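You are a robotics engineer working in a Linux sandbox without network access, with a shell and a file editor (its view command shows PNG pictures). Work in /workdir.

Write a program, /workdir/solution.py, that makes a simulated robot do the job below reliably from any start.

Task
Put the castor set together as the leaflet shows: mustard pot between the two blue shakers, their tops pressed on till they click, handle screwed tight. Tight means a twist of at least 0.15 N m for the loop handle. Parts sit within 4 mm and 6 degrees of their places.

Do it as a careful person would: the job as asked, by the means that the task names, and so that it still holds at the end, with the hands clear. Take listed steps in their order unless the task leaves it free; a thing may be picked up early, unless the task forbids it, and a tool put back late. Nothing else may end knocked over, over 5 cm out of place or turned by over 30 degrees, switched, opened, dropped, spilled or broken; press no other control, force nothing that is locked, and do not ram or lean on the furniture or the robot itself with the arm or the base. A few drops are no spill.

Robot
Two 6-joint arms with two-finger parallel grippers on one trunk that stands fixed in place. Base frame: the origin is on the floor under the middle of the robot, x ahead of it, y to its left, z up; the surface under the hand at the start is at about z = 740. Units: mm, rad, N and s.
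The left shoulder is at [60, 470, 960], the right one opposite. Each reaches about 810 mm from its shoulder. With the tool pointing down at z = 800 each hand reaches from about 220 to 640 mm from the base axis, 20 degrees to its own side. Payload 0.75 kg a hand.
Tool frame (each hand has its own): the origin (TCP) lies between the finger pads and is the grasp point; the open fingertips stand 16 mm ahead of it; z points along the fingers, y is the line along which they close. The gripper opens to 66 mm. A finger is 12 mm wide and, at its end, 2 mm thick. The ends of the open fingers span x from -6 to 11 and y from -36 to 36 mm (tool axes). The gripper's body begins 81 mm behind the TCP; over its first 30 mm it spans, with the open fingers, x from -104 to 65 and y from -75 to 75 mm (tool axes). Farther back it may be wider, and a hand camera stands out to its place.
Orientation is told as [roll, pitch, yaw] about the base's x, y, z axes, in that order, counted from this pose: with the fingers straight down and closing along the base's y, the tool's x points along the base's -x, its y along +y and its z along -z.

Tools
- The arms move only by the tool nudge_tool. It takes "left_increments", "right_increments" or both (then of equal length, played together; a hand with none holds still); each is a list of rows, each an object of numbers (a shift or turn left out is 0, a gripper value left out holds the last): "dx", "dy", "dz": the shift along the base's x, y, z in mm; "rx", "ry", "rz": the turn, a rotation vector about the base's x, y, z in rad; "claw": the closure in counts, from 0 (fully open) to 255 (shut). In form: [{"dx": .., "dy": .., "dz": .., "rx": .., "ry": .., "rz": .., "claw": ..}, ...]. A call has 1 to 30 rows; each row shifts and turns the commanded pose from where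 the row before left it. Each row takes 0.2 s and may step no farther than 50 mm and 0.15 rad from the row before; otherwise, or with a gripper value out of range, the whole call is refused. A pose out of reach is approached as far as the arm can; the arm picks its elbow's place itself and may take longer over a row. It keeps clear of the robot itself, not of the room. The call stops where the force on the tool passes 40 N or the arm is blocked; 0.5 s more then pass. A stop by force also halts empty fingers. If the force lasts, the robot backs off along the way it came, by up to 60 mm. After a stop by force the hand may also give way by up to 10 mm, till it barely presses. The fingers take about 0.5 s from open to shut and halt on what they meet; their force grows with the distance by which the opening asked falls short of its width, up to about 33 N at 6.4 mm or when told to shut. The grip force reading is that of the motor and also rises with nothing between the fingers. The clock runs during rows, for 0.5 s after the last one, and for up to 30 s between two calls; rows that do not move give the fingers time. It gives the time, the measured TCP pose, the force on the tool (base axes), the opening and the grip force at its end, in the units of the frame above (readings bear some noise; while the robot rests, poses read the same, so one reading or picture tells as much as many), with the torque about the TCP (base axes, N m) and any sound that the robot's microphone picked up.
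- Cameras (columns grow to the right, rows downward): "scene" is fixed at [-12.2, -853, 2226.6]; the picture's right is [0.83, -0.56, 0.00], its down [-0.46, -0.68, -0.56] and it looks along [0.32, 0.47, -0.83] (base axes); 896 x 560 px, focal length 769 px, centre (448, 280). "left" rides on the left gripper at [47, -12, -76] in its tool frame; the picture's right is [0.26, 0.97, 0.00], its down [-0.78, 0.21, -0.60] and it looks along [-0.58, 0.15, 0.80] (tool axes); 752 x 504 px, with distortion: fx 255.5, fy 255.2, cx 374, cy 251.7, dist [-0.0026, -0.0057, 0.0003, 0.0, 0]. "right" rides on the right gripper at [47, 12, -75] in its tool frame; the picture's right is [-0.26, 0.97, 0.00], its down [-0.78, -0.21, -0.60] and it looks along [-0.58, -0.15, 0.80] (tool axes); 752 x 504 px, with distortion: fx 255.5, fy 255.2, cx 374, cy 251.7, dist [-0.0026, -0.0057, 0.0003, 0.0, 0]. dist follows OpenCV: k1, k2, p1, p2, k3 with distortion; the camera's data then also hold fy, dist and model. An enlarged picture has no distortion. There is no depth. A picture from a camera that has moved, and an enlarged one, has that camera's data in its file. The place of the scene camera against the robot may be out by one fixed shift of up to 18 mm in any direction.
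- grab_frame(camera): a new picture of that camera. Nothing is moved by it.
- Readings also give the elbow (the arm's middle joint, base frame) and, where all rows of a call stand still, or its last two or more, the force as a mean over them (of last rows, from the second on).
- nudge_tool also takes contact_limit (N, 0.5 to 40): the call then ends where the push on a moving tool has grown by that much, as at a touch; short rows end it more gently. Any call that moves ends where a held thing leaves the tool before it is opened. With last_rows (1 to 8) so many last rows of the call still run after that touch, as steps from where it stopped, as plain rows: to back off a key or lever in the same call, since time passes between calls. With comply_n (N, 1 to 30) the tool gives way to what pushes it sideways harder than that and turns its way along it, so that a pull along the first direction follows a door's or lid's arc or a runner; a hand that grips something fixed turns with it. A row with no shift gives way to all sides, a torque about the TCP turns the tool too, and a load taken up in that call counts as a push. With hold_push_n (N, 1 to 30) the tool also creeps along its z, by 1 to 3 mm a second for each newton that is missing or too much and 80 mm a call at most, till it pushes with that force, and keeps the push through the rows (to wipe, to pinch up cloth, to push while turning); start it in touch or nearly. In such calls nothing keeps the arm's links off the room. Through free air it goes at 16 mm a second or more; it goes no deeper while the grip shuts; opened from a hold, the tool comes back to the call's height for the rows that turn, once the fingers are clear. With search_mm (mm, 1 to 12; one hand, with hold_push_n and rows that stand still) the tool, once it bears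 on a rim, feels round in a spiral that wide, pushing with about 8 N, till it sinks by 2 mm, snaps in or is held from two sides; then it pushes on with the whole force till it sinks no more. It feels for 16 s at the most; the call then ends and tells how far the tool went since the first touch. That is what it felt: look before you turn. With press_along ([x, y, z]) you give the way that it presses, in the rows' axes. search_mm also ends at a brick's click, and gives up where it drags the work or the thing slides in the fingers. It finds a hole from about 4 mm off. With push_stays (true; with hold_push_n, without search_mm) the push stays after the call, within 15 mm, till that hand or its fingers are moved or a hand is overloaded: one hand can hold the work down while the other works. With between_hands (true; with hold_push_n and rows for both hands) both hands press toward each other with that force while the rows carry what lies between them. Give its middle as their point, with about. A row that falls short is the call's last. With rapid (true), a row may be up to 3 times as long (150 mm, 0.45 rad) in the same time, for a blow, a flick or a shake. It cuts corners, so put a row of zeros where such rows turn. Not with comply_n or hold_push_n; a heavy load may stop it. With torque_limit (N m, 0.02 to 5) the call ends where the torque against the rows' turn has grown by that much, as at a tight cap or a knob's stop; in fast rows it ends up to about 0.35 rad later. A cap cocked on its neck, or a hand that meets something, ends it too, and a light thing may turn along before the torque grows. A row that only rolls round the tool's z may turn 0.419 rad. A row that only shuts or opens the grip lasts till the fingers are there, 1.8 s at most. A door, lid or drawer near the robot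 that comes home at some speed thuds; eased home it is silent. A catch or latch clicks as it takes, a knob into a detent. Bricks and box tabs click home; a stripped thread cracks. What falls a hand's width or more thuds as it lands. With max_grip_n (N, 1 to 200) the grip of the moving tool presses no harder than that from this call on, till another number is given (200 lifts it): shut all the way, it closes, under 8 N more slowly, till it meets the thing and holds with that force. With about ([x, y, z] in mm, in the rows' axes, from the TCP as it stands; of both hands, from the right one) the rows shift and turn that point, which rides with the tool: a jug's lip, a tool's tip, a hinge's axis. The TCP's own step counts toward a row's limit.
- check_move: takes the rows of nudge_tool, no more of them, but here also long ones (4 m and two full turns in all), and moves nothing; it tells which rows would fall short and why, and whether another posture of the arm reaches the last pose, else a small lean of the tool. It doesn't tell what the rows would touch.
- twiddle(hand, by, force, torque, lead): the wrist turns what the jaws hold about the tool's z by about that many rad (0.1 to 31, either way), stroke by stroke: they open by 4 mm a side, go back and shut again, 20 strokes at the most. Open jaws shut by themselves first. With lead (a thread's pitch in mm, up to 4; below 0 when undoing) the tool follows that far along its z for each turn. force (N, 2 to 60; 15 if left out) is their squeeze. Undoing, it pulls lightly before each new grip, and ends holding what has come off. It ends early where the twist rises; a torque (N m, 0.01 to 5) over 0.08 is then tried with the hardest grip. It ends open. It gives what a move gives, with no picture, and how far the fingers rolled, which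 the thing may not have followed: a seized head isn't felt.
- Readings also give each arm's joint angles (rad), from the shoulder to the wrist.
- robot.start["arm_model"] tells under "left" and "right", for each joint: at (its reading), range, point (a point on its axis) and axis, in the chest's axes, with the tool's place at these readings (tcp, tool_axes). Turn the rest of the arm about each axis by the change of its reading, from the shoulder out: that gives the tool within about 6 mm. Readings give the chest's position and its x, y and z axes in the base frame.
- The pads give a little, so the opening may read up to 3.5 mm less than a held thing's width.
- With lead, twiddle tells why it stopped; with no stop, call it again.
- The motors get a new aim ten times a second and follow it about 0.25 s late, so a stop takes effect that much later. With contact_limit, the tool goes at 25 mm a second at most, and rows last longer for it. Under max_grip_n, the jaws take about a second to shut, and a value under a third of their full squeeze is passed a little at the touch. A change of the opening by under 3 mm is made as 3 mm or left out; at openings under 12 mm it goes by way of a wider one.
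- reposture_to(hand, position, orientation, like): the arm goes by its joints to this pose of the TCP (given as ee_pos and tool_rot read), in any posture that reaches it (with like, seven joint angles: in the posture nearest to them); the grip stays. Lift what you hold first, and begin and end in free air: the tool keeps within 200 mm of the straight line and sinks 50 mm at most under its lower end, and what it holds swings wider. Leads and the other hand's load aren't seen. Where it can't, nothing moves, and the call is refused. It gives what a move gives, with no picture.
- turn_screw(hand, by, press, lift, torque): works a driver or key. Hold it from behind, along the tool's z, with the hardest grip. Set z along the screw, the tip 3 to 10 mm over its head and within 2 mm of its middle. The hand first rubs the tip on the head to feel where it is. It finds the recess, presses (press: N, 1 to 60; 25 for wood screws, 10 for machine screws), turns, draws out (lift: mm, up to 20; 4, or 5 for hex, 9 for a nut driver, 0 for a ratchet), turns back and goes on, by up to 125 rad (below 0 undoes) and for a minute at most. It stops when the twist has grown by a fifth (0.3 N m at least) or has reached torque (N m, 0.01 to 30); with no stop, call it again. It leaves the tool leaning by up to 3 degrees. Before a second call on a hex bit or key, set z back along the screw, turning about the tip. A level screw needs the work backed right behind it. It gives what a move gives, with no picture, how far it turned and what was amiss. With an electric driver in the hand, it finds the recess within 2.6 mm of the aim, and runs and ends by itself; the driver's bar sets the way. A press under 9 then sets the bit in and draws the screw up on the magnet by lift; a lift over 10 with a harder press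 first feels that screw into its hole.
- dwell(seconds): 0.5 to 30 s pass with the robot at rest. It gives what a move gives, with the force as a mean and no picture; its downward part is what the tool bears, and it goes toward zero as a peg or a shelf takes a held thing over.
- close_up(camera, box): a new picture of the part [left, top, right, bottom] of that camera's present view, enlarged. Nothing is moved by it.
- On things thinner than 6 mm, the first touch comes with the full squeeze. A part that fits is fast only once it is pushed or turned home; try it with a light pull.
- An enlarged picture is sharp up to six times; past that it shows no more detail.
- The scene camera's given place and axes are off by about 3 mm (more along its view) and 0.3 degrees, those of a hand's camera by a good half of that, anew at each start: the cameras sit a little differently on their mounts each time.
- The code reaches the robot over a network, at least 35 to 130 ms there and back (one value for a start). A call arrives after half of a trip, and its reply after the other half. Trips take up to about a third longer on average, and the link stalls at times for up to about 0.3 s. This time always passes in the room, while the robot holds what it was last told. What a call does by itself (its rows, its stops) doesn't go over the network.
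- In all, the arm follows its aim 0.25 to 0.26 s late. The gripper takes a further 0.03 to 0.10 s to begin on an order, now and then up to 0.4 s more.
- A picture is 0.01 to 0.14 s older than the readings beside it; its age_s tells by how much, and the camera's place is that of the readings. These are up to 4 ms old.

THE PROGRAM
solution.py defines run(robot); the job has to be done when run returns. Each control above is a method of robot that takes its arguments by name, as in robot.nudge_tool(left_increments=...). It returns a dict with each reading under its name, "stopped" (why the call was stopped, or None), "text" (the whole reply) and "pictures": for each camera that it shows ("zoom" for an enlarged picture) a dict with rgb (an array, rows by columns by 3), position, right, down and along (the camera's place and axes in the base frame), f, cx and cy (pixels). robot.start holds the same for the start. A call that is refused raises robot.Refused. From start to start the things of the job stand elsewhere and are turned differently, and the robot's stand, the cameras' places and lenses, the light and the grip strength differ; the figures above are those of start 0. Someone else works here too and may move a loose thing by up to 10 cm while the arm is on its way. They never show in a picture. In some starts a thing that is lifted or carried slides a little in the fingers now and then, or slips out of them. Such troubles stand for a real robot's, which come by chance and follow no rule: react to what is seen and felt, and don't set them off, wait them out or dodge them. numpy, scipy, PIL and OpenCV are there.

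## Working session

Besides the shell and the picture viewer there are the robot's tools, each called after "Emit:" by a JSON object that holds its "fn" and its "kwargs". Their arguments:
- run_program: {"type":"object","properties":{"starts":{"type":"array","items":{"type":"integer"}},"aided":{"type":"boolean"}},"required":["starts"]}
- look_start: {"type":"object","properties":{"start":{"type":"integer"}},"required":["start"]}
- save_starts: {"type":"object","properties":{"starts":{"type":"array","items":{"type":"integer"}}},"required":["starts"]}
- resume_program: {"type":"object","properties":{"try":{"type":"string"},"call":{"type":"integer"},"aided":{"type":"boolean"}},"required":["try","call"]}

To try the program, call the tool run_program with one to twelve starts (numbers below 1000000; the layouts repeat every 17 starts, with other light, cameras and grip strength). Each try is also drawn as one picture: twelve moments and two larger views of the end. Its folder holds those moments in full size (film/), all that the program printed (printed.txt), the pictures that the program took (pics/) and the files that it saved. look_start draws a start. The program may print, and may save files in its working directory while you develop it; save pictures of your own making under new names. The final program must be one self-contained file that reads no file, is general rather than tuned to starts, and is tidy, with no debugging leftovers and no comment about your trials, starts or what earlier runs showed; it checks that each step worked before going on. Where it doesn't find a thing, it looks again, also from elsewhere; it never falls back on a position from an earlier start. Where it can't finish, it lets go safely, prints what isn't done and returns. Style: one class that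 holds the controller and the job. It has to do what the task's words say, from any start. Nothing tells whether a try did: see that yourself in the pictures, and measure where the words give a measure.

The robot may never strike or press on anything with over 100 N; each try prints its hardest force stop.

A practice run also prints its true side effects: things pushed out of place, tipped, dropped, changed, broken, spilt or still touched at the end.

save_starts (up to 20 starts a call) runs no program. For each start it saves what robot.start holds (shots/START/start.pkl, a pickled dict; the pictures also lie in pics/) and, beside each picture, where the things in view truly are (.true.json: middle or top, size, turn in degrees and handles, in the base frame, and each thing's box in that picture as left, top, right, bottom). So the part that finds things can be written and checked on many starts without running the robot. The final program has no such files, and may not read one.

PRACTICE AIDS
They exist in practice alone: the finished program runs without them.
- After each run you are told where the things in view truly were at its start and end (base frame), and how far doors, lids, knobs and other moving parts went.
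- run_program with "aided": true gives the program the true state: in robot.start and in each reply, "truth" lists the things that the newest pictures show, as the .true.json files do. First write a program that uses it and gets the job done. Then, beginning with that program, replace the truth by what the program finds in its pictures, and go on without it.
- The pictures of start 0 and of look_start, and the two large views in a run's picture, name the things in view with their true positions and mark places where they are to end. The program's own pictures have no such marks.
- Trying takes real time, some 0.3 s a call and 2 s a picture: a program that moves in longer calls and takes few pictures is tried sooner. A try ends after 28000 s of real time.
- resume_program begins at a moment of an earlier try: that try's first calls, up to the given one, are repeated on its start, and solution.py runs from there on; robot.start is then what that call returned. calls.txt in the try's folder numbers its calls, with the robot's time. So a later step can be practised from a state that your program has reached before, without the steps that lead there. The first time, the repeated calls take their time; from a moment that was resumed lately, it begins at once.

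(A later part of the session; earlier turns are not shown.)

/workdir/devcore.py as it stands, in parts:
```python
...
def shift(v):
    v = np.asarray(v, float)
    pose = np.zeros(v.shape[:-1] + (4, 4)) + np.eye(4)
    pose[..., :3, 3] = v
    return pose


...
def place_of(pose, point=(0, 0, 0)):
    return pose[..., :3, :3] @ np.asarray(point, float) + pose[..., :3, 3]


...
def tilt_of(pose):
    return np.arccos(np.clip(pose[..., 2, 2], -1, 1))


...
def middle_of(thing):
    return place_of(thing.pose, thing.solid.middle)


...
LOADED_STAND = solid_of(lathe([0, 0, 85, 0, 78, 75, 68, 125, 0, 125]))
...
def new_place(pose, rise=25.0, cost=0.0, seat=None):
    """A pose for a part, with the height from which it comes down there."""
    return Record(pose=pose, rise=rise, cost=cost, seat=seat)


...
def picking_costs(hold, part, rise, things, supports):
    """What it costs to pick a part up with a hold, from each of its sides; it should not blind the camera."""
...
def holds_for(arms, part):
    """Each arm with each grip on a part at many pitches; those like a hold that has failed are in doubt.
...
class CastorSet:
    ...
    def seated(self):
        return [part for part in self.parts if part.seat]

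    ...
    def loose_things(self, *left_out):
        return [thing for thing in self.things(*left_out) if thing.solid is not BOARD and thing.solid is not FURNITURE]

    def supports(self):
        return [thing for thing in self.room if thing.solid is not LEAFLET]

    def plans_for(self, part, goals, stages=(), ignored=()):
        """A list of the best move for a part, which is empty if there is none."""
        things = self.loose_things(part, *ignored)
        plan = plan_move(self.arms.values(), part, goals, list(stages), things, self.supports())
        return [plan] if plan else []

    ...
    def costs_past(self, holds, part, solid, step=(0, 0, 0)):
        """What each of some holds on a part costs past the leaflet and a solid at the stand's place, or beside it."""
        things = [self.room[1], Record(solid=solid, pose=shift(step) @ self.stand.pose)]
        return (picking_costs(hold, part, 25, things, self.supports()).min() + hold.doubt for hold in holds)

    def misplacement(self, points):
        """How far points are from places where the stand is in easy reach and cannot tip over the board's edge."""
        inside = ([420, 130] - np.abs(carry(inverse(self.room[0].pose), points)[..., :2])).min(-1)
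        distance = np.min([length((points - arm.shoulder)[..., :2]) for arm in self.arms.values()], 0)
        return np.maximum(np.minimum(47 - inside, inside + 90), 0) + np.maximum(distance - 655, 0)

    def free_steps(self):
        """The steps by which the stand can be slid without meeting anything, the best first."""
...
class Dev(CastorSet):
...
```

View /workdir/runs/040_start88/film/11_1241s.png

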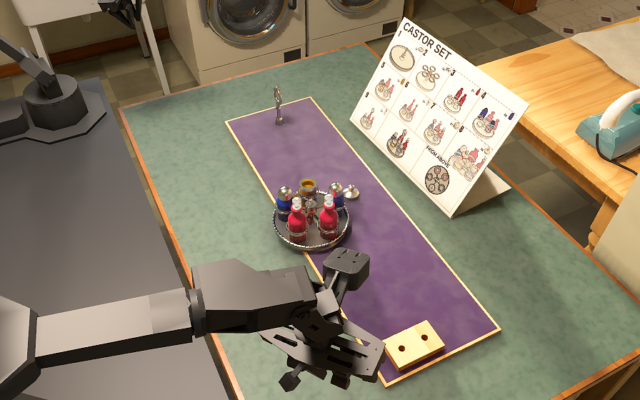

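```bash
cd /workdir; cat src/70_handle*; cat dry.py; ./lg 040_start88 | sed -n '1,200p' | grep -E "PLAN|found|TROUBLE" | cut -c1-160
```

```text
    # ------------------------------------------------------------ handling parts

    def grip(self, plan):
        """Looks at a part once more and shuts the fingers on it."""
        arm, part = plan.arm, plan.part
        back = 26 - carry(inverse(plan.grasp), part.solid.hull)[:, 2].min()
        self.set_jaws(arm, plan.gap)
        self.travel(arm, part.pose @ plan.grasp @ shift(-back * Z))
        views, seen = self.glance(hull_of(part), [part]), copy(part)
        if part.seat:
            refit(seen, views, self.things(part), [1.2, 1.2, 1, 0, 0, 0.08])
        else:
            measure(seen, views, self.things(part), self.ground, 1.0)
        self.log("before grasp", part.kind, seen.score, int(seen.evidence), step_between(part.pose, seen.pose)[:3], np.degrees(step_between(part.pose, seen.pose)[3:]), [view.n for view in views])
        if seen.score < LEAST_SCORE or length(middle_of(seen) - middle_of(part)) > 7:
            part.lost = True
            raise RuntimeError(f"the {part.kind} is no longer where it was")
        part.pose = seen.pose
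        pose = part.pose @ plan.grasp
        gap = clearance(self.room, carry(pose, hand_points(plan.width + 6)[:2 * len(FINGER_POINTS)])).min()
        pose = pose @ shift(-max(2.5 - gap, 0) * Z)
        self.settle(arm, pose @ shift(-(back - 5) * Z), tolerance=1.5, tries=3)
        self.slide(arm, pose @ shift(-4 * Z))
        self.settle(arm, pose, tolerance=0.8)
        self.set_jaws(arm, 0)
        arm.plan, plan.start = plan, tool_pose(arm)
        grip = inverse(plan.start) @ part.pose
        arm.grip = shift(-place_of(grip, place_of(plan.grasp, PAD))[1] * Y) @ grip
        if not max(plan.width - 7, 2.5) < arm.opening < plan.width + 5:
            raise RuntimeError(f"the fingers did not get the {part.kind}")

    def take(self, plan):
        self.grip(plan)
        plan.arm.held = plan.part
        self.slide(plan.arm, shift(plan.rise * Z) @ tool_pose(plan.arm))

    def line_up(self, host, guest, views, spread):
        """Measures the part on which another is to sit, and lines each picture up on it."""
        others, seen = self.things(host, guest) + [guest], copy(host)
        refit(seen, views, others, spread * np.array([1, 1, 0.3, 0, 0, host.solid.turns[2]]))
        self.log("host", host.kind, seen.score, int(seen.evidence), step_between(host.pose, seen.pose)[:3])
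        if seen.evidence < 40:
            return
        if seen.score < LEAST_SCORE:
            host.lost = True
            raise RuntimeError(f"the {host.kind} is no longer where it was")
        host.pose = seen.pose
        for view in views:
            axes = shift(middle_of(host) - place_of(view.pose)) @ view.pose
            seen = fit(copy(host), [view], others, [0.7, 0.7, 0, 0, 0, 0], (0.8, 0.5, 0.4), axes)
            self.log("  view", view.camera, view.n, seen.score, int(seen.evidence), step_between(host.pose, seen.pose)[:3])
            if seen.score > SURE_SCORE and seen.evidence > 40:
                view.pose = host.pose @ inverse(seen.pose) @ view.pose

    def measure_held(self, arm, views, spread):
        """Measures how the held part sits between the fingers."""
        part, tool = arm.held, tool_pose(arm)
        refit(part, views, self.things(), spread * np.array([1, 0.5, 1.2, 0.015, 0.03, 0.01]), tool @ shift(PAD))
        self.log("held", part.kind, part.score, int(part.evidence), step_between(arm.grip, inverse(tool) @ part.pose)[:3],
                 np.degrees(step_between(arm.grip, inverse(tool) @ part.pose)[3:]), [view.n for view in views])
        if part.score < FAINT_SCORE:
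            raise RuntimeError(f"the {part.kind} is not in the fingers as it should be")
        arm.grip = inverse(tool) @ part.pose

    def tool_for(self, plan, place, height):
        """The tool's pose, near the planned one, at which the held part is at a height over a place."""
        pose = plan.put @ plan.arm.grip
        pose = turn(arc(pose[:3, 2], place[:3, 2])) @ pose
        pose = shift(place_of(place) + height * Z - place_of(pose)) @ pose @ inverse(plan.arm.grip)
        if joint_margin(plan.arm, pose) < -0.04:
            raise RuntimeError(f"the {plan.part.kind} sits too far askew in the fingers")
        return pose

    def lower(self, plan, place, height, force=3.0):
        """Lowers the held part to a height over a place or till it bears; tells how high it then is."""
        arm = plan.arm
        self.slide(arm, self.tool_for(plan, place, height), stride=5, touching=True)
        for _ in range(4):
            now = arm.held.pose[2, 3] - place[2, 3]
            if now < height + 1.5:
                break
            self.push(arm, self.tool_for(plan, place, now), min(force, now - height), place_of(arm.grip))
            if arm.held.pose[2, 3] - place[2, 3] > now - 0.4:
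                break
        self.log("lowered", height, step_between(place, arm.held.pose)[:3])
        return arm.held.pose[2, 3] - place[2, 3]

    def let_go(self, arm):
        """Takes the push off, opens the fingers and draws them back till they are clear."""
        plan = arm.plan
        self.push(arm, tool_pose(arm), 0, PAD)
        arm.held = arm.plan = None
        self.set_jaws(arm, max(plan.gap - 4, arm.opening + 8))
        clear = tool_pose(arm) @ shift((carry(arm.grip, plan.part.solid.hull)[:, 2].min() - 26) * Z)
        for _ in range(3):
            if length(place_of(clear) - place_of(tool_pose(arm))) > 7:
                self.slide(arm, clear, stride=6)

    def set_down(self, plan):
        """Puts the held part on a free place."""
        arm, part = plan.arm, plan.part
        self.travel(arm, self.tool_for(plan, plan.place.pose, 25))
        self.measure_held(arm, self.observe(hull_of(part)), 1.5)
        self.slide(arm, self.tool_for(plan, plan.place.pose, 8))
        self.settle(arm, self.tool_for(plan, plan.place.pose, 4), place_of(arm.grip), 1.0, 4)
        self.lower(plan, plan.place.pose, -3, 2.0)
        self.let_go(arm)
        self.look_after(part)

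    def look_after(self, part):
        """Measures a part that has just been left on the ground."""
        views = self.observe(hull_of(part), [part])
        part.lost = measure(part, views, self.things(part), self.ground).score < SURE_SCORE
        self.log("set down", part.score, middle_of(part), np.degrees(tilt_of(part.pose)), self.true(part))

    def set_in(self, plan):
        """Lines the held part up over its seat and lowers it into that, again if it lands on the rim.

        The readings cannot tell a short way in from none, so the pictures have to show it.
        """
        arm, part, seat = plan.arm, plan.part, plan.place.seat
        host = seat.host

        def look(sides, spread):
            rim = carry(host.pose @ seat.pose, np.c_[circle(0, 0, seat.rim), [seat.entry] * 12])
            spots = np.r_[hull_of(part)[::3], rim, rim]
            views = self.observe(spots, [host], sides)
            self.line_up(host, part, views, spread)
            self.measure_held(arm, views, spread)
            self.log("height", part.pose[2, 3] - (host.pose @ seat.pose)[2, 3])
            return part.pose[2, 3] - (host.pose @ seat.pose)[2, 3]

        self.travel(arm, self.tool_for(plan, host.pose @ seat.pose, plan.place.rise))
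        look(0, 1.5)
        for attempt in range(5):
            self.slide(arm, self.tool_for(plan, host.pose @ seat.pose, seat.entry + 8))
            look(1.6 + attempt, 0.8)
            place = host.pose @ seat.pose
            self.settle(arm, self.tool_for(plan, place, seat.entry + 3), place_of(arm.grip), 0.5)
            if self.lower(plan, place, seat.entry - 6) < seat.entry - 3:
                if self.lower(plan, place, -2) < seat.entry - 20 or look(0, 1.5) < seat.entry - 3:
                    return
            self.log("RIM", part.kind)
        raise RuntimeError(f"the {part.kind} does not go into its seat")

    def press_home(self, arm, top):
        """Presses on a top's crown with the shut fingertips, harder and harder till it clicks."""
        self.set_jaws(arm, 0)
        tool = tool_pose(arm)
        tip = FINGER_POINTS[carry(tool, FINGER_POINTS)[:, 2].argmin()] * [1, 0, 1]
        pose = shift(place_of(top.pose, top.solid.high[2] * Z) - place_of(tool, tip)) @ tool
        self.slide(arm, shift(10 * Z) @ pose, stride=6)
        self.settle(arm, shift(5 * Z) @ pose, tip, 0.8)
        self.slide(arm, pose, stride=3, touching=True)
        lead = np.zeros(3)
        for force in (4, 8, 12, 16, 20, 24, 28, 32):
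            drift = place_of(tool_pose(arm), tip) - place_of(pose, tip)
            if top.clicked or length(drift) > 7:
                break
            lead = np.r_[np.clip(lead - 0.7 * drift, -5, 5)[:2], drift[2]]
            self.push(arm, shift(lead) @ pose, force, tip)
            self.log("press", force, place_of(tool_pose(arm), tip) - place_of(pose, tip), self.reply[arm.hand + "_contact_force"], top.clicked)
        self.push(arm, tool_pose(arm), 0, tip)
        self.slide(arm, shift(15 * Z) @ pose @ shift(-15 * Z))
        self.set_jaws(arm, 40)
        if not top.clicked:
            raise RuntimeError("the top does not click")

    def check_seat(self, part, host):
        """Looks whether a part that has just been let go sits in its seat."""
        for sides in (0, 2.5):
            views = self.observe(hull_of(part), [part], sides)
            self.line_up(host, part, views, 0.8)
            seen = refit(copy(part), views, self.things(part), 0.8 * np.r_[1, 1, 1, part.solid.turns])
            self.log("check", part.kind, seen.score, step_between(part.pose, seen.pose)[:3], np.degrees(tilt_of(seen.pose)), [view.n for view in views])
            if seen.score > LEAST_SCORE:
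                part.pose = seen.pose
                if self.note_seat(part):
                    return
        part.lost = True
        raise RuntimeError(f"the {part.kind} does not sit in its seat")

    def twist(self, plan):
        """Rolls the wrist till the stroke ends, or the torque stays high or pries the fingers apart."""
        arm, left = plan.arm, plan.sweep
        openings, torques = [arm.opening], [0.0]
        while left > 0.01 and not self.tight:
            roll = np.eye(6)[5] * min(0.1 if torques[-1] > 0.3 else 0.2, left)
            self.command(arm, [arm.aim + roll / 2, arm.aim + roll])
            self.turned, left = self.turned + roll[5], left - roll[5]
            openings.append(arm.opening)
            torques.append(-np.dot(self.reply[arm.hand + "_ft_torque"], tool_pose(arm)[:3, 2]))
            pried = arm.opening > min(openings) + 3
            self.tight = min(torques[-2:]) > (0.3 if pried else 0.45 if self.turned > THREAD - 4 else 0.6)
        self.log("twist", self.turned, *[f"{t:.2f}/{w}" for t, w in zip(torques, openings)])
        across = heading(tool_pose(arm)[:3, 1])
        plan.part.pose = shift(place_of(plan.part.pose)) @ spin(Z, across + np.pi / 2)

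# dry run of the planner on the old detection states
from devcore import *
def state(s):
    d=Dev.load(None,f'st/det{s}.pkl'); d.log=lambda *a:None
    old=d.parts; d.parts=[]
    for k in LEAFLET_ORDER:
        o=next(p for p in old if p.kind==k); old=[p for p in old if p is not o]
        p=new_part(k); p.pose=o.pose; p.lost=False; d.parts.append(p)
    d.stand,d.handle=d.parts[0],d.parts[-1]; d.slides=0; d.chance=np.random.default_rng(0)
    for a in d.arms.values(): a.plan=None
    return d
def dry(d,out):
    def slide(step):
        plan=cheapest(d.plans_for(d.stand,[new_place(shift(step)@d.stand.pose)]),'')
        out.append('slide %s%s'%(plan.arm.hand[0],step[:2].round())); d.stand.pose=plan.place.pose
    def move(plan):
        plan.part.pose=plan.put@inverse(plan.grasp)
        out.append('FETCH %s %s%d/%d:%.1f'%(plan.part.kind,plan.arm.hand[0],round(np.degrees(plan.pitch)),plan.height,plan.cost))
    d.slide_stand,d.move=slide,move
    for _ in range(8):
        try:
            if not d.make_room(): break
        except RuntimeError: out.append('SLIDE-FAIL'); break
    for kind in LEAFLET_ORDER[1:]:
        for k in range(7):
            try: plan=d.plan(kind)
            except RuntimeError: out.append(kind[:3].upper()+'-FAIL'); break
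            plan.part.pose=plan.put@inverse(plan.grasp) if plan.part.kind!='lid' else plan.place.pose if plan.place.seat else lay_down(plan.part.solid,shift([place_of(plan.place.pose)]),d.ground)[0]; plan.part.seat=plan.place.seat
            if k==0: out.append(kind[:3]+(':%.1f'%plan.cost if plan.cost>1.5 else ''))
            out[-1]+=' %s%s%d'%('' if plan.part.kind==kind else '['+plan.part.kind+']',plan.arm.hand[0].upper(),round(np.degrees(plan.pitch)))+('' if plan.part.seat else '>'+('l' if tilt_of(plan.part.pose)>1 else ''))
            if plan.part.seat: break
    try: p=plan_stroke(d.arms.values(),d.handle,d.things(d.handle)); out.append('stroke %s %.1f t%d'%(p.arm.hand[0],p.cost,np.degrees(tilt_of(d.handle.pose@p.grasp@TOOL_DOWN))))
    except RuntimeError: out.append('STROKE-FAIL')
if __name__=='__main__':
  for s in map(int,sys.argv[1:] or range(17)):
    d=state(s); t0=time.time(); out=[]; dry(d,out)
    print(s,'%ds'%(time.time()-t0),'|'.join(out),flush=True)
# PLAN stand [36.  0.  0.] right 0.07 20.0
# PLAN frame left 1 0.31 pitch -40 18 [488.5 -56.4 791.4] 1
# PLAN cruet right 1 0.8 pitch -58 82 [ 503.4 -112.8  764.6] 1
# PLAN cruet right 1 0.27 pitch 40 82 [439.6 -88.6 764.9] 1
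# PLAN shaker right 1 1.44 pitch -20 48 [444.  -21.7 763.1] 1
# PLAN shaker right 1 1.71 pitch 30 48 [545.6 -57.7 763.7] 1
# PLAN pot right 1 0.53 pitch -30 51 [507.9  -4.  762.7] 1
# PLAN stopper right 1 0.08 pitch -20 30 [441.6 -87.2 844.8] 1
# PLAN stopper right 1 1.14 pitch -90 30 [ 504.9 -111.4  845.4] 1
# PLAN top right 1 0.64 pitch -20 11 [443.  -22.6 827.5] 1
# PLAN top right 1 1.18 pitch 30 11 [546.7 -60.3 827.5] 1
# PLAN lid right 1 1.03 pitch -50 26 [506.7  -4.1 815.3] 1
# TROUBLE the lid is no longer where it was 
# TROUBLE no hand can bring the lid to its seat 
# TROUBLE no hand can bring the lid to its seat 
# TROUBLE no hand can bring the lid to its seat 
# TROUBLE no hand can bring the lid to its seat 
# TROUBLE no hand can bring the lid to its seat 
# TROUBLE no hand can bring the lid to its seat 
# TROUBLE no hand can bring the lid to its seat 
# TROUBLE no hand can bring the lid to its seat 
```

```bash
cd /workdir; export OMP_NUM_THREADS=1 OPENBLAS_NUM_THREADS=1; ./build.sh >/dev/null; cat build.sh; sed -n 1,200p src/40_parts.py | grep -vE "^\s+\[?\(?[0-9(]" | head -120; grep -n "def st" -A8 viz.py
```

```text
#!/bin/bash
cd /workdir
cat src/[1-8]*.py > core.py
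if [ "$1" = final ]; then python3 strip.py; else cat core.py src/dev_base.py ${1:-exp.py} > solution.py; fi
cat core.py src/dev_base.py > devcore.py
python3 -c "import ast;ast.parse(open('/workdir/solution.py').read())"
# ---------------------------------------------------------------- the parts and the gripper

TABLE_TOP, BOARD_TOP, TABLE_CORNER = 740.0, 749.0, np.array([160.0, -800.0])
RING_PLACES = [spin(Z, 0.4 * np.pi * ring) @ shift(57.2 * X) for ring in range(5)]

# For each kind of part: its host, its height on that, how far over its seat it enters, and the rim's radius.
SEATS = {"frame": ("stand", 42.2, 35, 9), "cruet": ("frame", -28.2, 37, 23), "shaker": ("frame", -28.2, 37, 23),
         "pot": ("frame", -28.2, 37, 23), "stopper": ("cruet", 80.3, 13, 12), "top": ("shaker", 64, 10, 15),
         "lid": ("pot", 52, 6, 20), "handle": ("stand", 68.3, 9, 9)}
RING_ORDER = ["cruet", "cruet", "shaker", "pot", "shaker"]
RESTING_TILTS = {"cruet": 1.57, "shaker": 1.57, "pot": 1.57, "stopper": 1.57, "top": 1.57, "lid": 1.0, "handle": 1.64}
LEAFLET_ORDER = ["stand", "frame", "cruet", "cruet", "shaker", "shaker", "pot", "stopper", "stopper", "top", "top",
                 "lid", "handle"]

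SOLIDS = {
    "stand": solid_of(lathe([
    "frame": solid_of(
        lathe([4.6, 0, 12.5, 0, 13.2, 7.5, 10.9, 9.6, 10.8, 20.5, 12, 23.7, 4.6, 23.7]),
        *[lathe([21.3, 0, 23.5, 0, 23.5, 8.8, 21.3, 9], place) for place in RING_PLACES],
        *[lathe([0, -46, 2.4, -46, 2.4, -23, 0, -23], place @ shift(3.3 * Z) @ spin(Y, np.pi / 2))
          for place in RING_PLACES]),
    "cruet": solid_of(lathe([
    "shaker": solid_of(lathe([
    "pot": solid_of(lathe([0, 0, 17.8, 0, 19.6, 2, 19.8, 58, 14.4, 58, 14.4, 20, 0, 20])),
    "stopper": solid_of(lathe([
    "top": solid_of(lathe([
        dots=[0.15, 22.9, 0, 4.05, 22.6, 0.15, 9.7, 20.4, 0.6])),
    "lid": solid_of(lathe([
    "handle": solid_of(
        lathe([3.8, 0, 9.8, 0, 11, 1.5, 9.2, 14, 4.8, 22, 4.6, 45.5, 7.7, 51.3, 4.5, 57.5, 5.7, 69, 0, 69,
        lathe(circle(19, 0, 3.9), shift(90.5 * Z) @ spin(X, np.pi / 2)),
        lathe([0, 109.5, 2.7, 110.6, 3.8, 113.3, 2.7, 116, 0, 117])),
}

BOARD = solid_of(block([840, 260, 8], shift(-5 * Z)), block([828, 248, 1.2], shift(-0.6 * Z)),
                 block([60, 102, 16], shift([374, -47, 8])), lathe([0, 0, 3.5, 0, 3.5, 12, 0, 12], shift(-345 * X)))
LEAFLET = solid_of(block([3, 420, 300], spin(Y, np.pi / 6) @ shift([1.5, 0, 150])))
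LOADED_STAND = solid_of(lathe([0, 0, 85, 0, 78, 75, 68, 125, 0, 125]))
FURNITURE = solid_of(block([1000, 1600, 40], shift([500, 0, TABLE_TOP - 20])),
                     block([400, 1400, 45], shift([-22, 0, 812])))

# Convex pieces of the gripper in the tool's axes, each as sections (z, range of x, range of y).
FINGER = [[(15.5, (-3.5, 6.5), (0, 2)), (-36, (-21.5, 18), (4.3, 24)), (-57, (-28, 22), (6.2, 26))],
HAND_BODY = [[(-74, (-22, 22), (-76, 76)), (-103, (-22, 22), (-76, 76))],
SIGHT_STEPS = np.r_[np.arange(1.5, 30, 1.5), np.arange(30, 200, 4.0)]


def new_part(kind):
    """A part that is yet to be found."""
    return Record(kind=kind, solid=SOLIDS[kind], pose=np.eye(4), lost=True, seat=None, clicked=False, failed=[])


def hull_of(thing):
    return carry(thing.pose, thing.solid.hull)


def corners_of(sections):
    return np.array([(x, y, z) for z, xs, ys in sections for x in xs for y in ys], float)


def finger_pieces(opening):
    return [(corners_of(piece) + opening / 2 * Y) * [1, side, 1] for piece in FINGER for side in (-1, 1)]


def arm_pieces(arm):
    """Convex pieces that enclose an arm's links and hand, as their corners in the base frame."""
    q, tool = arm.q + arm.offsets, tool_pose(arm)
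    elbow = place_of(arm.base @ spin(Z, q[0]) @ spin(Y, q[1] + ELBOW_BEND), UPPER_ARM * Z)
    joints = [arm.shoulder - 130 * Z, arm.shoulder, elbow, place_of(tool, -HAND * Z)]
    ball = 58 * unit(np.array(list(product((-1.0, 0.0, 1.0), repeat=3))))
    return ([np.r_[a + ball, b + ball] for a, b in zip(joints, joints[1:])]
            + [carry(tool, piece) for piece in finger_pieces(arm.opening) + [*map(corners_of, HAND_BODY)]])


def planes_of(pieces, margin, eye):
    """The planes round each of some convex pieces, in the axes of a camera."""
    hulls = [ConvexHull(carry(inverse(eye), piece)).equations - [0, 0, 0, margin] for piece in pieces]
    return [np.unique(hull.round(5), axis=0).astype("f4") for hull in hulls]


def scattered(sections, spacing):
    """Points all over a piece of the gripper, closer together towards the fingertips."""
    corners = corners_of(sections)
    shares = np.array([(a, b, 12 - a - b) for a in range(13) for b in range(13 - a)]) / 12
    points = (shares @ corners[ConvexHull(corners).simplices]).reshape(-1, 3)
    cells = np.round(points / (spacing + 0.1 * (15.5 - points[:, 2:])))
    return np.r_[corners, points[np.unique(cells, axis=0, return_index=True)[1]]]


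FINGER_POINTS = np.concatenate([scattered(piece, 3) for piece in FINGER])
BODY_POINTS = np.concatenate([scattered(piece, 6) for piece in HAND_BODY])
BODY_CORNERS = np.concatenate([corners_of(piece) for piece in HAND_BODY])
HAND_SOLID = solid_of(block([44, 118, 95], shift(-32 * Z)), block([185, 155, 70], shift([-27, 0, -107])),
                      block([100, 100, 130], shift(-190 * Z)))
FOREARM_SOLID = solid_of(block([100, 100, FOREARM + 50], shift(FOREARM / 2 * Z)))


def hand_points(opening):
    finger = FINGER_POINTS + opening / 2 * Y
    return np.r_[finger, finger * [1, -1, 1], BODY_POINTS]


def obstacles_of(arm):
    """An arm's hand and forearm, as things to keep clear of."""
    q = arm.q + arm.offsets
    elbow = arm.base @ spin(Z, q[0]) @ spin(Y, q[1] + ELBOW_BEND) @ shift(UPPER_ARM * Z)
    return [Record(solid=HAND_SOLID, pose=tool_pose(arm)),
            Record(solid=FOREARM_SOLID, pose=elbow @ spin(Y, q[2] - ELBOW_BEND))]

6:def st(run,n): return Dev.load(None,glob.glob(f'runs/{run}*/state_{n}.pkl')[0])
7-def draw(v,things,others=(),im=None,k=1,col=(0,255,0)):
8-    im=cv2.resize(v.rgb,None,fx=k,fy=k,interpolation=cv2.INTER_CUBIC) if im is None else im
9-    for t in things:
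10-        e=visible_edges(v,t,[o for o in list(others)+list(things) if o is not t])
11-        for p in (project(v,carry(t.pose,e.points))[0]+.5)*k-.5: cv2.circle(im,(int(p[0]*16),int(p[1]*16)),14,col,-1,cv2.LINE_AA,4)
12-    return im
13-def sheet(ims,cols,w,out='v/a.png',h=None):
14-    h=h or int(w*ims[0].shape[0]/ims[0].shape[1]); ims=[cv2.resize(i,(w,h),interpolation=cv2.INTER_AREA) for i in ims]
```

```bash
cd /workdir; export OMP_NUM_THREADS=1 OPENBLAS_NUM_THREADS=1; cat > t.py <<'E'
from devcore import *
d=Dev.load(None,'runs/040_start88/state_767.pkl'); d.log=lambda *a:None
p=d.parts[-2]; p.failed=[]
print(middle_of(p), np.degrees(tilt_of(p.pose)), place_of(d.stand.pose), [a.shoulder for a in d.arms.values()], place_of(d.room[1].pose), place_of(d.room[0].pose))
H=holds_for(d.arms.values(),p); fmt=lambda h,c:'%s%d/%d:%.1f'%(h.arm.hand[0],round(np.degrees(h.pitch)),h.height,c)
for name,th in (('all',d.loose_things(p)),('leaflet',[d.room[1]]),('none',[])):
    o=[fmt(h,c) for h in H if np.isfinite(c:=picking_costs(h,p,25,th,d.supports()).min())]; print('   pick',name,*o[:26])
load=[d.stand]+d.seated()
t0=time.time()
H=[h for h in H if np.isfinite(h.guess)]
for step in d.free_steps():
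    if step[0]%24 or step[1]%24: continue
    m=d.misplacement(place_of(d.stand.pose)+step)
    if m>7: continue
    th=d.loose_things(p,*load)+[Record(solid=q.solid,pose=shift(step)@q.pose) for q in load]
    c=min(picking_costs(h,p,25,th,d.supports()).min()+h.doubt for h in H)
    print(step[:2],round(m),round(c,1),round(min(d.costs_past(H,p,LOADED_STAND,step)),1))
print(time.time()-t0)
for b in d.seated():
    if b.seat.ring is not None:
        pl=d.plans_for(b,[new_place(b.pose)])
        print(b.kind, (middle_of(b)-place_of(d.stand.pose))[:2].round(), [(q.arm.hand,q.height,round(np.degrees(q.pitch)),round(q.cost,1)) for q in pl])
E
python3 t.py
```

```text
[612.3 -19.2 765.7] 8.537736462515939e-07 [487.4 -56.9 749.7] [array([ 59.9, 470. , 959.9]), array([  59.9, -470. ,  959.9])] [766.9  27.7 745.2] [569.4 -42.2 749. ]
   pick all
   pick leaflet l-60/26:1.3 l-50/26:2.3 l50/26:2.5 l-64/26:2.8 l-64/26:1.6 l-62/26:1.5 l-62/26:1.1 l-58/26:1.3 l-58/26:1.0 l-56/26:1.6 l-56/26:1.2 l-53/26:1.9 l-53/26:1.5 l-50/26:2.5 l-50/26:1.9 l-46/26:4.5 l-46/26:3.1 l-44/26:7.5 l44/26:7.9 l46/26:5.2 l46/26:3.1 l50/26:2.3 l50/26:1.8 l-50/8:7.1 l-56/8:2.7 l-53/8:4.9
   pick none l-60/26:1.3 l-50/26:2.3 l50/26:2.5 l-64/26:2.8 l-64/26:1.6 l-62/26:1.5 l-62/26:1.1 l-58/26:1.3 l-58/26:1.0 l-56/26:1.6 l-56/26:1.2 l-53/26:1.9 l-53/26:1.5 l-50/26:2.5 l-50/26:1.9 l-46/26:4.5 l-46/26:3.1 l-44/26:7.5 l44/26:7.9 l46/26:5.2 l46/26:3.1 l50/26:2.3 l50/26:1.8 l-50/8:7.1 l-56/8:2.7 l-53/8:4.9
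0.07377886772155762
cruet [ 18. -53.] [('right', 82, 20, np.float64(0.5))]
cruet [-46. -32.] [('right', 82, -20, np.float64(0.5))]
shaker [-43.  34.] [('left', 48, -70, np.float64(2.3))]
shaker [59. -6.] []
pot [19. 52.] [('left', 51, 30, np.float64(0.7))]
```

```bash
cd /workdir; cat exp.py; cat src/dev_base.py; cat resume.txt | tail -3; cat ed.py; grep -h "PLAN stand" runs/0{34,36,39,40}*/calls.log | cut -c1-60 | sort | uniq -c | sort -k1,1nr | head -30; cat syn.py
```

```text
def run(robot):
    Dev(robot).assemble()

import pickle, os, sys, time
np.set_printoptions(precision=1, suppress=True, linewidth=200)
SHORT={'castor stand':'stand','ring frame':'frame','red cruet':'cruet','glass stopper':'stopper','blue shaker':'shaker','yellow mustard pot':'pot','mustard lid':'lid','shaker top':'top','loop handle':'handle'}
class Dev(CastorSet):
    ncall = 0; truth = ()
    def call(self, name, **a):
        self.ncall += 1; r = CastorSet.call(self, name, **a)
        if 'truth' in r: self.truth = r['truth']
        with open('calls.log', 'a') as f:
            h = 'left' if 'left_increments' in a or a.get('hand') == 'left' else 'right'
            o = {k: (len(v) if k.endswith('increments') else v) for k, v in a.items()}
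            extra = [l for l in r.get('text', '').split('\n') if l and not l.startswith(('left_', 'right_', 'chest', 'time')) and 'joints allow' not in l and 'times; it' not in l]
            if name == 'dwell' and hasattr(self, 'last'): h = self.last
            self.last = h if name != 'close_up' else getattr(self, 'last', h)
            if name == 'close_up': print(self.ncall, 'pic', a['camera'], file=f)
            else: print(self.ncall, name[:5], *(f'{k.split("_inc")[0]}={v}' for k, v in o.items()), *([r['time'], place_of(tool_pose(self.arms[h])), 'F', r[h+'_contact_force'], 'T', r[h+'_ft_torque'], 'w', r[h+'_width'], r[h+'_finger_force']] if h+'_ee_pos' in r else []), r.get('stopped') or '', *extra, file=f)
        return r
    def picture(self, camera, box=None):
        v = CastorSet.picture(self, camera, box); v.n = self.ncall
        os.makedirs('views', exist_ok=True)
        w = Record(**{k: x for k, x in vars(v).items() if k not in ('clear', 'ridges', 'gaps', 'open', 'features', 'dots', 'rgb')})
        w.jpg = cv2.imencode('.jpg', v.rgb[..., ::-1], [1, 97])[1]; w.parts = [(p.kind, p.pose) for p in self.parts]; w.truth = self.truth
        pickle.dump(w, open(f'views/{v.n:04d}.pkl', 'wb'))
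        return v
    def save(self, name='', path=None):
        d = {k: v for k, v in vars(self).items() if k not in ('robot', 'reply')}
        class P(pickle.Pickler):
            def persistent_id(_, o): return next((k for k, v in ALL.items() if v is o), None)
        P(open(path or f'state_{self.ncall}.pkl', 'wb')).dump(d)
        if not path: self.log('CHECKPOINT', name, self.ncall, 'cpu', round(time.process_time()), 'MB', __import__('resource').getrusage(0).ru_maxrss // 1024, time.strftime('%H:%M'))
    @classmethod
    def load(cls, robot, path):
        class U(pickle.Unpickler):
            def persistent_load(_, k): return ALL[k]
        s = cls.__new__(cls); vars(s).update(U(open(path, 'rb')).load()); s.robot = robot; s.reply = getattr(robot, 'start', None)
        if robot: s.ncall0 = s.ncall
        return s
    def trace(self, e):
        import traceback
        if self.ncall > 1600 or self.patience < PATIENCE - 75: self.patience = 0
        return '' if type(e) is RuntimeError else traceback.format_exc()
    def true(self, thing):
        T = [t for t in self.truth if SHORT.get(t['name']) == thing.kind]
        if not T: return None
        t = min(T, key=lambda t: length(t['centre'] - middle_of(thing))); return np.r_[t['centre'], t['tilt']]
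    def log(self, *a): print('   #', *(round(x, 2) if isinstance(x, float) else x for x in a), file=open('calls.log', 'a'))
ALL = dict(SOLIDS, BOARD=BOARD, LEAFLET=LEAFLET, FURNITURE=FURNITURE)
def layout(): return int(os.getcwd().split('start')[-1].split('_')[0]) % 17
def resumed(robot):
    """the state named in /workdir/resume.txt: lines 'layout run call'"""
    for line in open('/workdir/resume.txt'):
        s, run, call = line.split()
        if int(s) == layout(): found = run, call
    return Dev.load(robot, f'/workdir/runs/{found[0]}/state_{found[1]}.pkl')
15 026_start15 632
15 029_start15 713
15 031_start15 741
def sub(p,a,b,n=1):
    import glob
    p=glob.glob(f'/workdir/src/{p}*')[0]
    s=open(p).read(); assert s.count(a)>=1,(p,a); open(p,'w').write(s.replace(a,b) if n==0 else s.replace(a,b,n))
      3    # PLAN stand [24.  0.  0.] right 0.07 -20.0
      3    # PLAN stand [48.  0.  0.] left 0.05 -10.0
      2    # PLAN stand [12.  0.  0.] right 0.07 -20.0
      2    # PLAN stand [36.  0.  0.] right 0.07 -20.0
      2    # PLAN stand [36.  0.  0.] right 0.07 20.0
      1    # PLAN stand [-36. -12.  -0.] left 0.02 -10.0
      1    # PLAN stand [-60.  12.  -0.] left 0.02 -10.0
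      1    # PLAN stand [-60.  36.  -0.] left 0.02 -10.0
      1    # PLAN stand [20.  8.  0.] right 0.08 -20.0
      1    # PLAN stand [36.  0.  0.] right 0.05 -10.0
      1    # PLAN stand [36.  0.  0.] right 0.06 -10.0
      1    # PLAN stand [48.  0.  0.] left 0.06 -10.0
# synthetic layouts: parts' places mixed between the known layouts
from dry import *
S=[state(s) for s in range(17)]
def synth(seed):
    r=np.random.default_rng(seed); d=state(r.integers(17)); B=d.room[0].pose; L=d.room[1].pose
    move=shift([r.normal()*10,r.normal()*25,0])@turn(Z*r.normal()*.03,place_of(B))
    d.room[0].pose=B=move@B; d.room[1].pose=L=move@L; d.ground=ground_of(d.room); done=[]
    for i,p in enumerate(d.parts):
        for k in range(300):
            o=S[r.integers(17)]; same=[q for q in o.parts if q.kind==p.kind]; q=same[r.integers(len(same))]
            if q.kind=='cruet' and .3<tilt_of(q.pose)<1.3: p.pose=L@shift(Y*r.normal()*70)@inverse(o.room[1].pose)@q.pose
            else:
                p.pose=B@inverse(o.room[0].pose)@q.pose
                special=(q.kind=='handle' and tilt_of(q.pose)<.2) or (q.kind=='stopper' and tilt_of(q.pose)<.2 and q.pose[2,3]<745) or (q.kind=='lid' and tilt_of(q.pose)>.2)
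                if not special:
                    j=8 if q.kind in('stand','shaker','top','pot') else 25
                    p.pose=shift([*r.normal(size=2)*j,0])@turn(Z*r.uniform(-3,3),middle_of(p))@p.pose
                    h=ground_height(d.ground,hull_of(p))
                    if np.ptp(h)>2 and q.kind not in('stand','frame'): continue
                    p.pose=lay_down(p.solid,p.pose[None],d.ground)[0]
                    if clearance([d.room[1]],hull_of(p)).min()<3 or place_of(inverse(L),middle_of(p))[0]>-10 and abs(place_of(inverse(L),middle_of(p))[1])<215: continue
            if min(length(middle_of(p)-a.shoulder) for a in d.arms.values())>785: continue
            if all(clearance([t],carry(p.pose,p.solid.edges[::3,0])).min()>10 and clearance([p],hull_of(t)).min()>10 for t in done): break
        else: return None
        done.append(p)
    return d
if __name__=='__main__':
  for s in (range(int(sys.argv[1]),int(sys.argv[2])) if sys.argv[1]!='l' else map(int,sys.argv[2:])):
    d=synth(s)
    if d is None: continue
    t0=time.time(); out=[]; dry(d,out)
    print(s,'%ds'%(time.time()-t0),'|'.join(out),flush=True)
```

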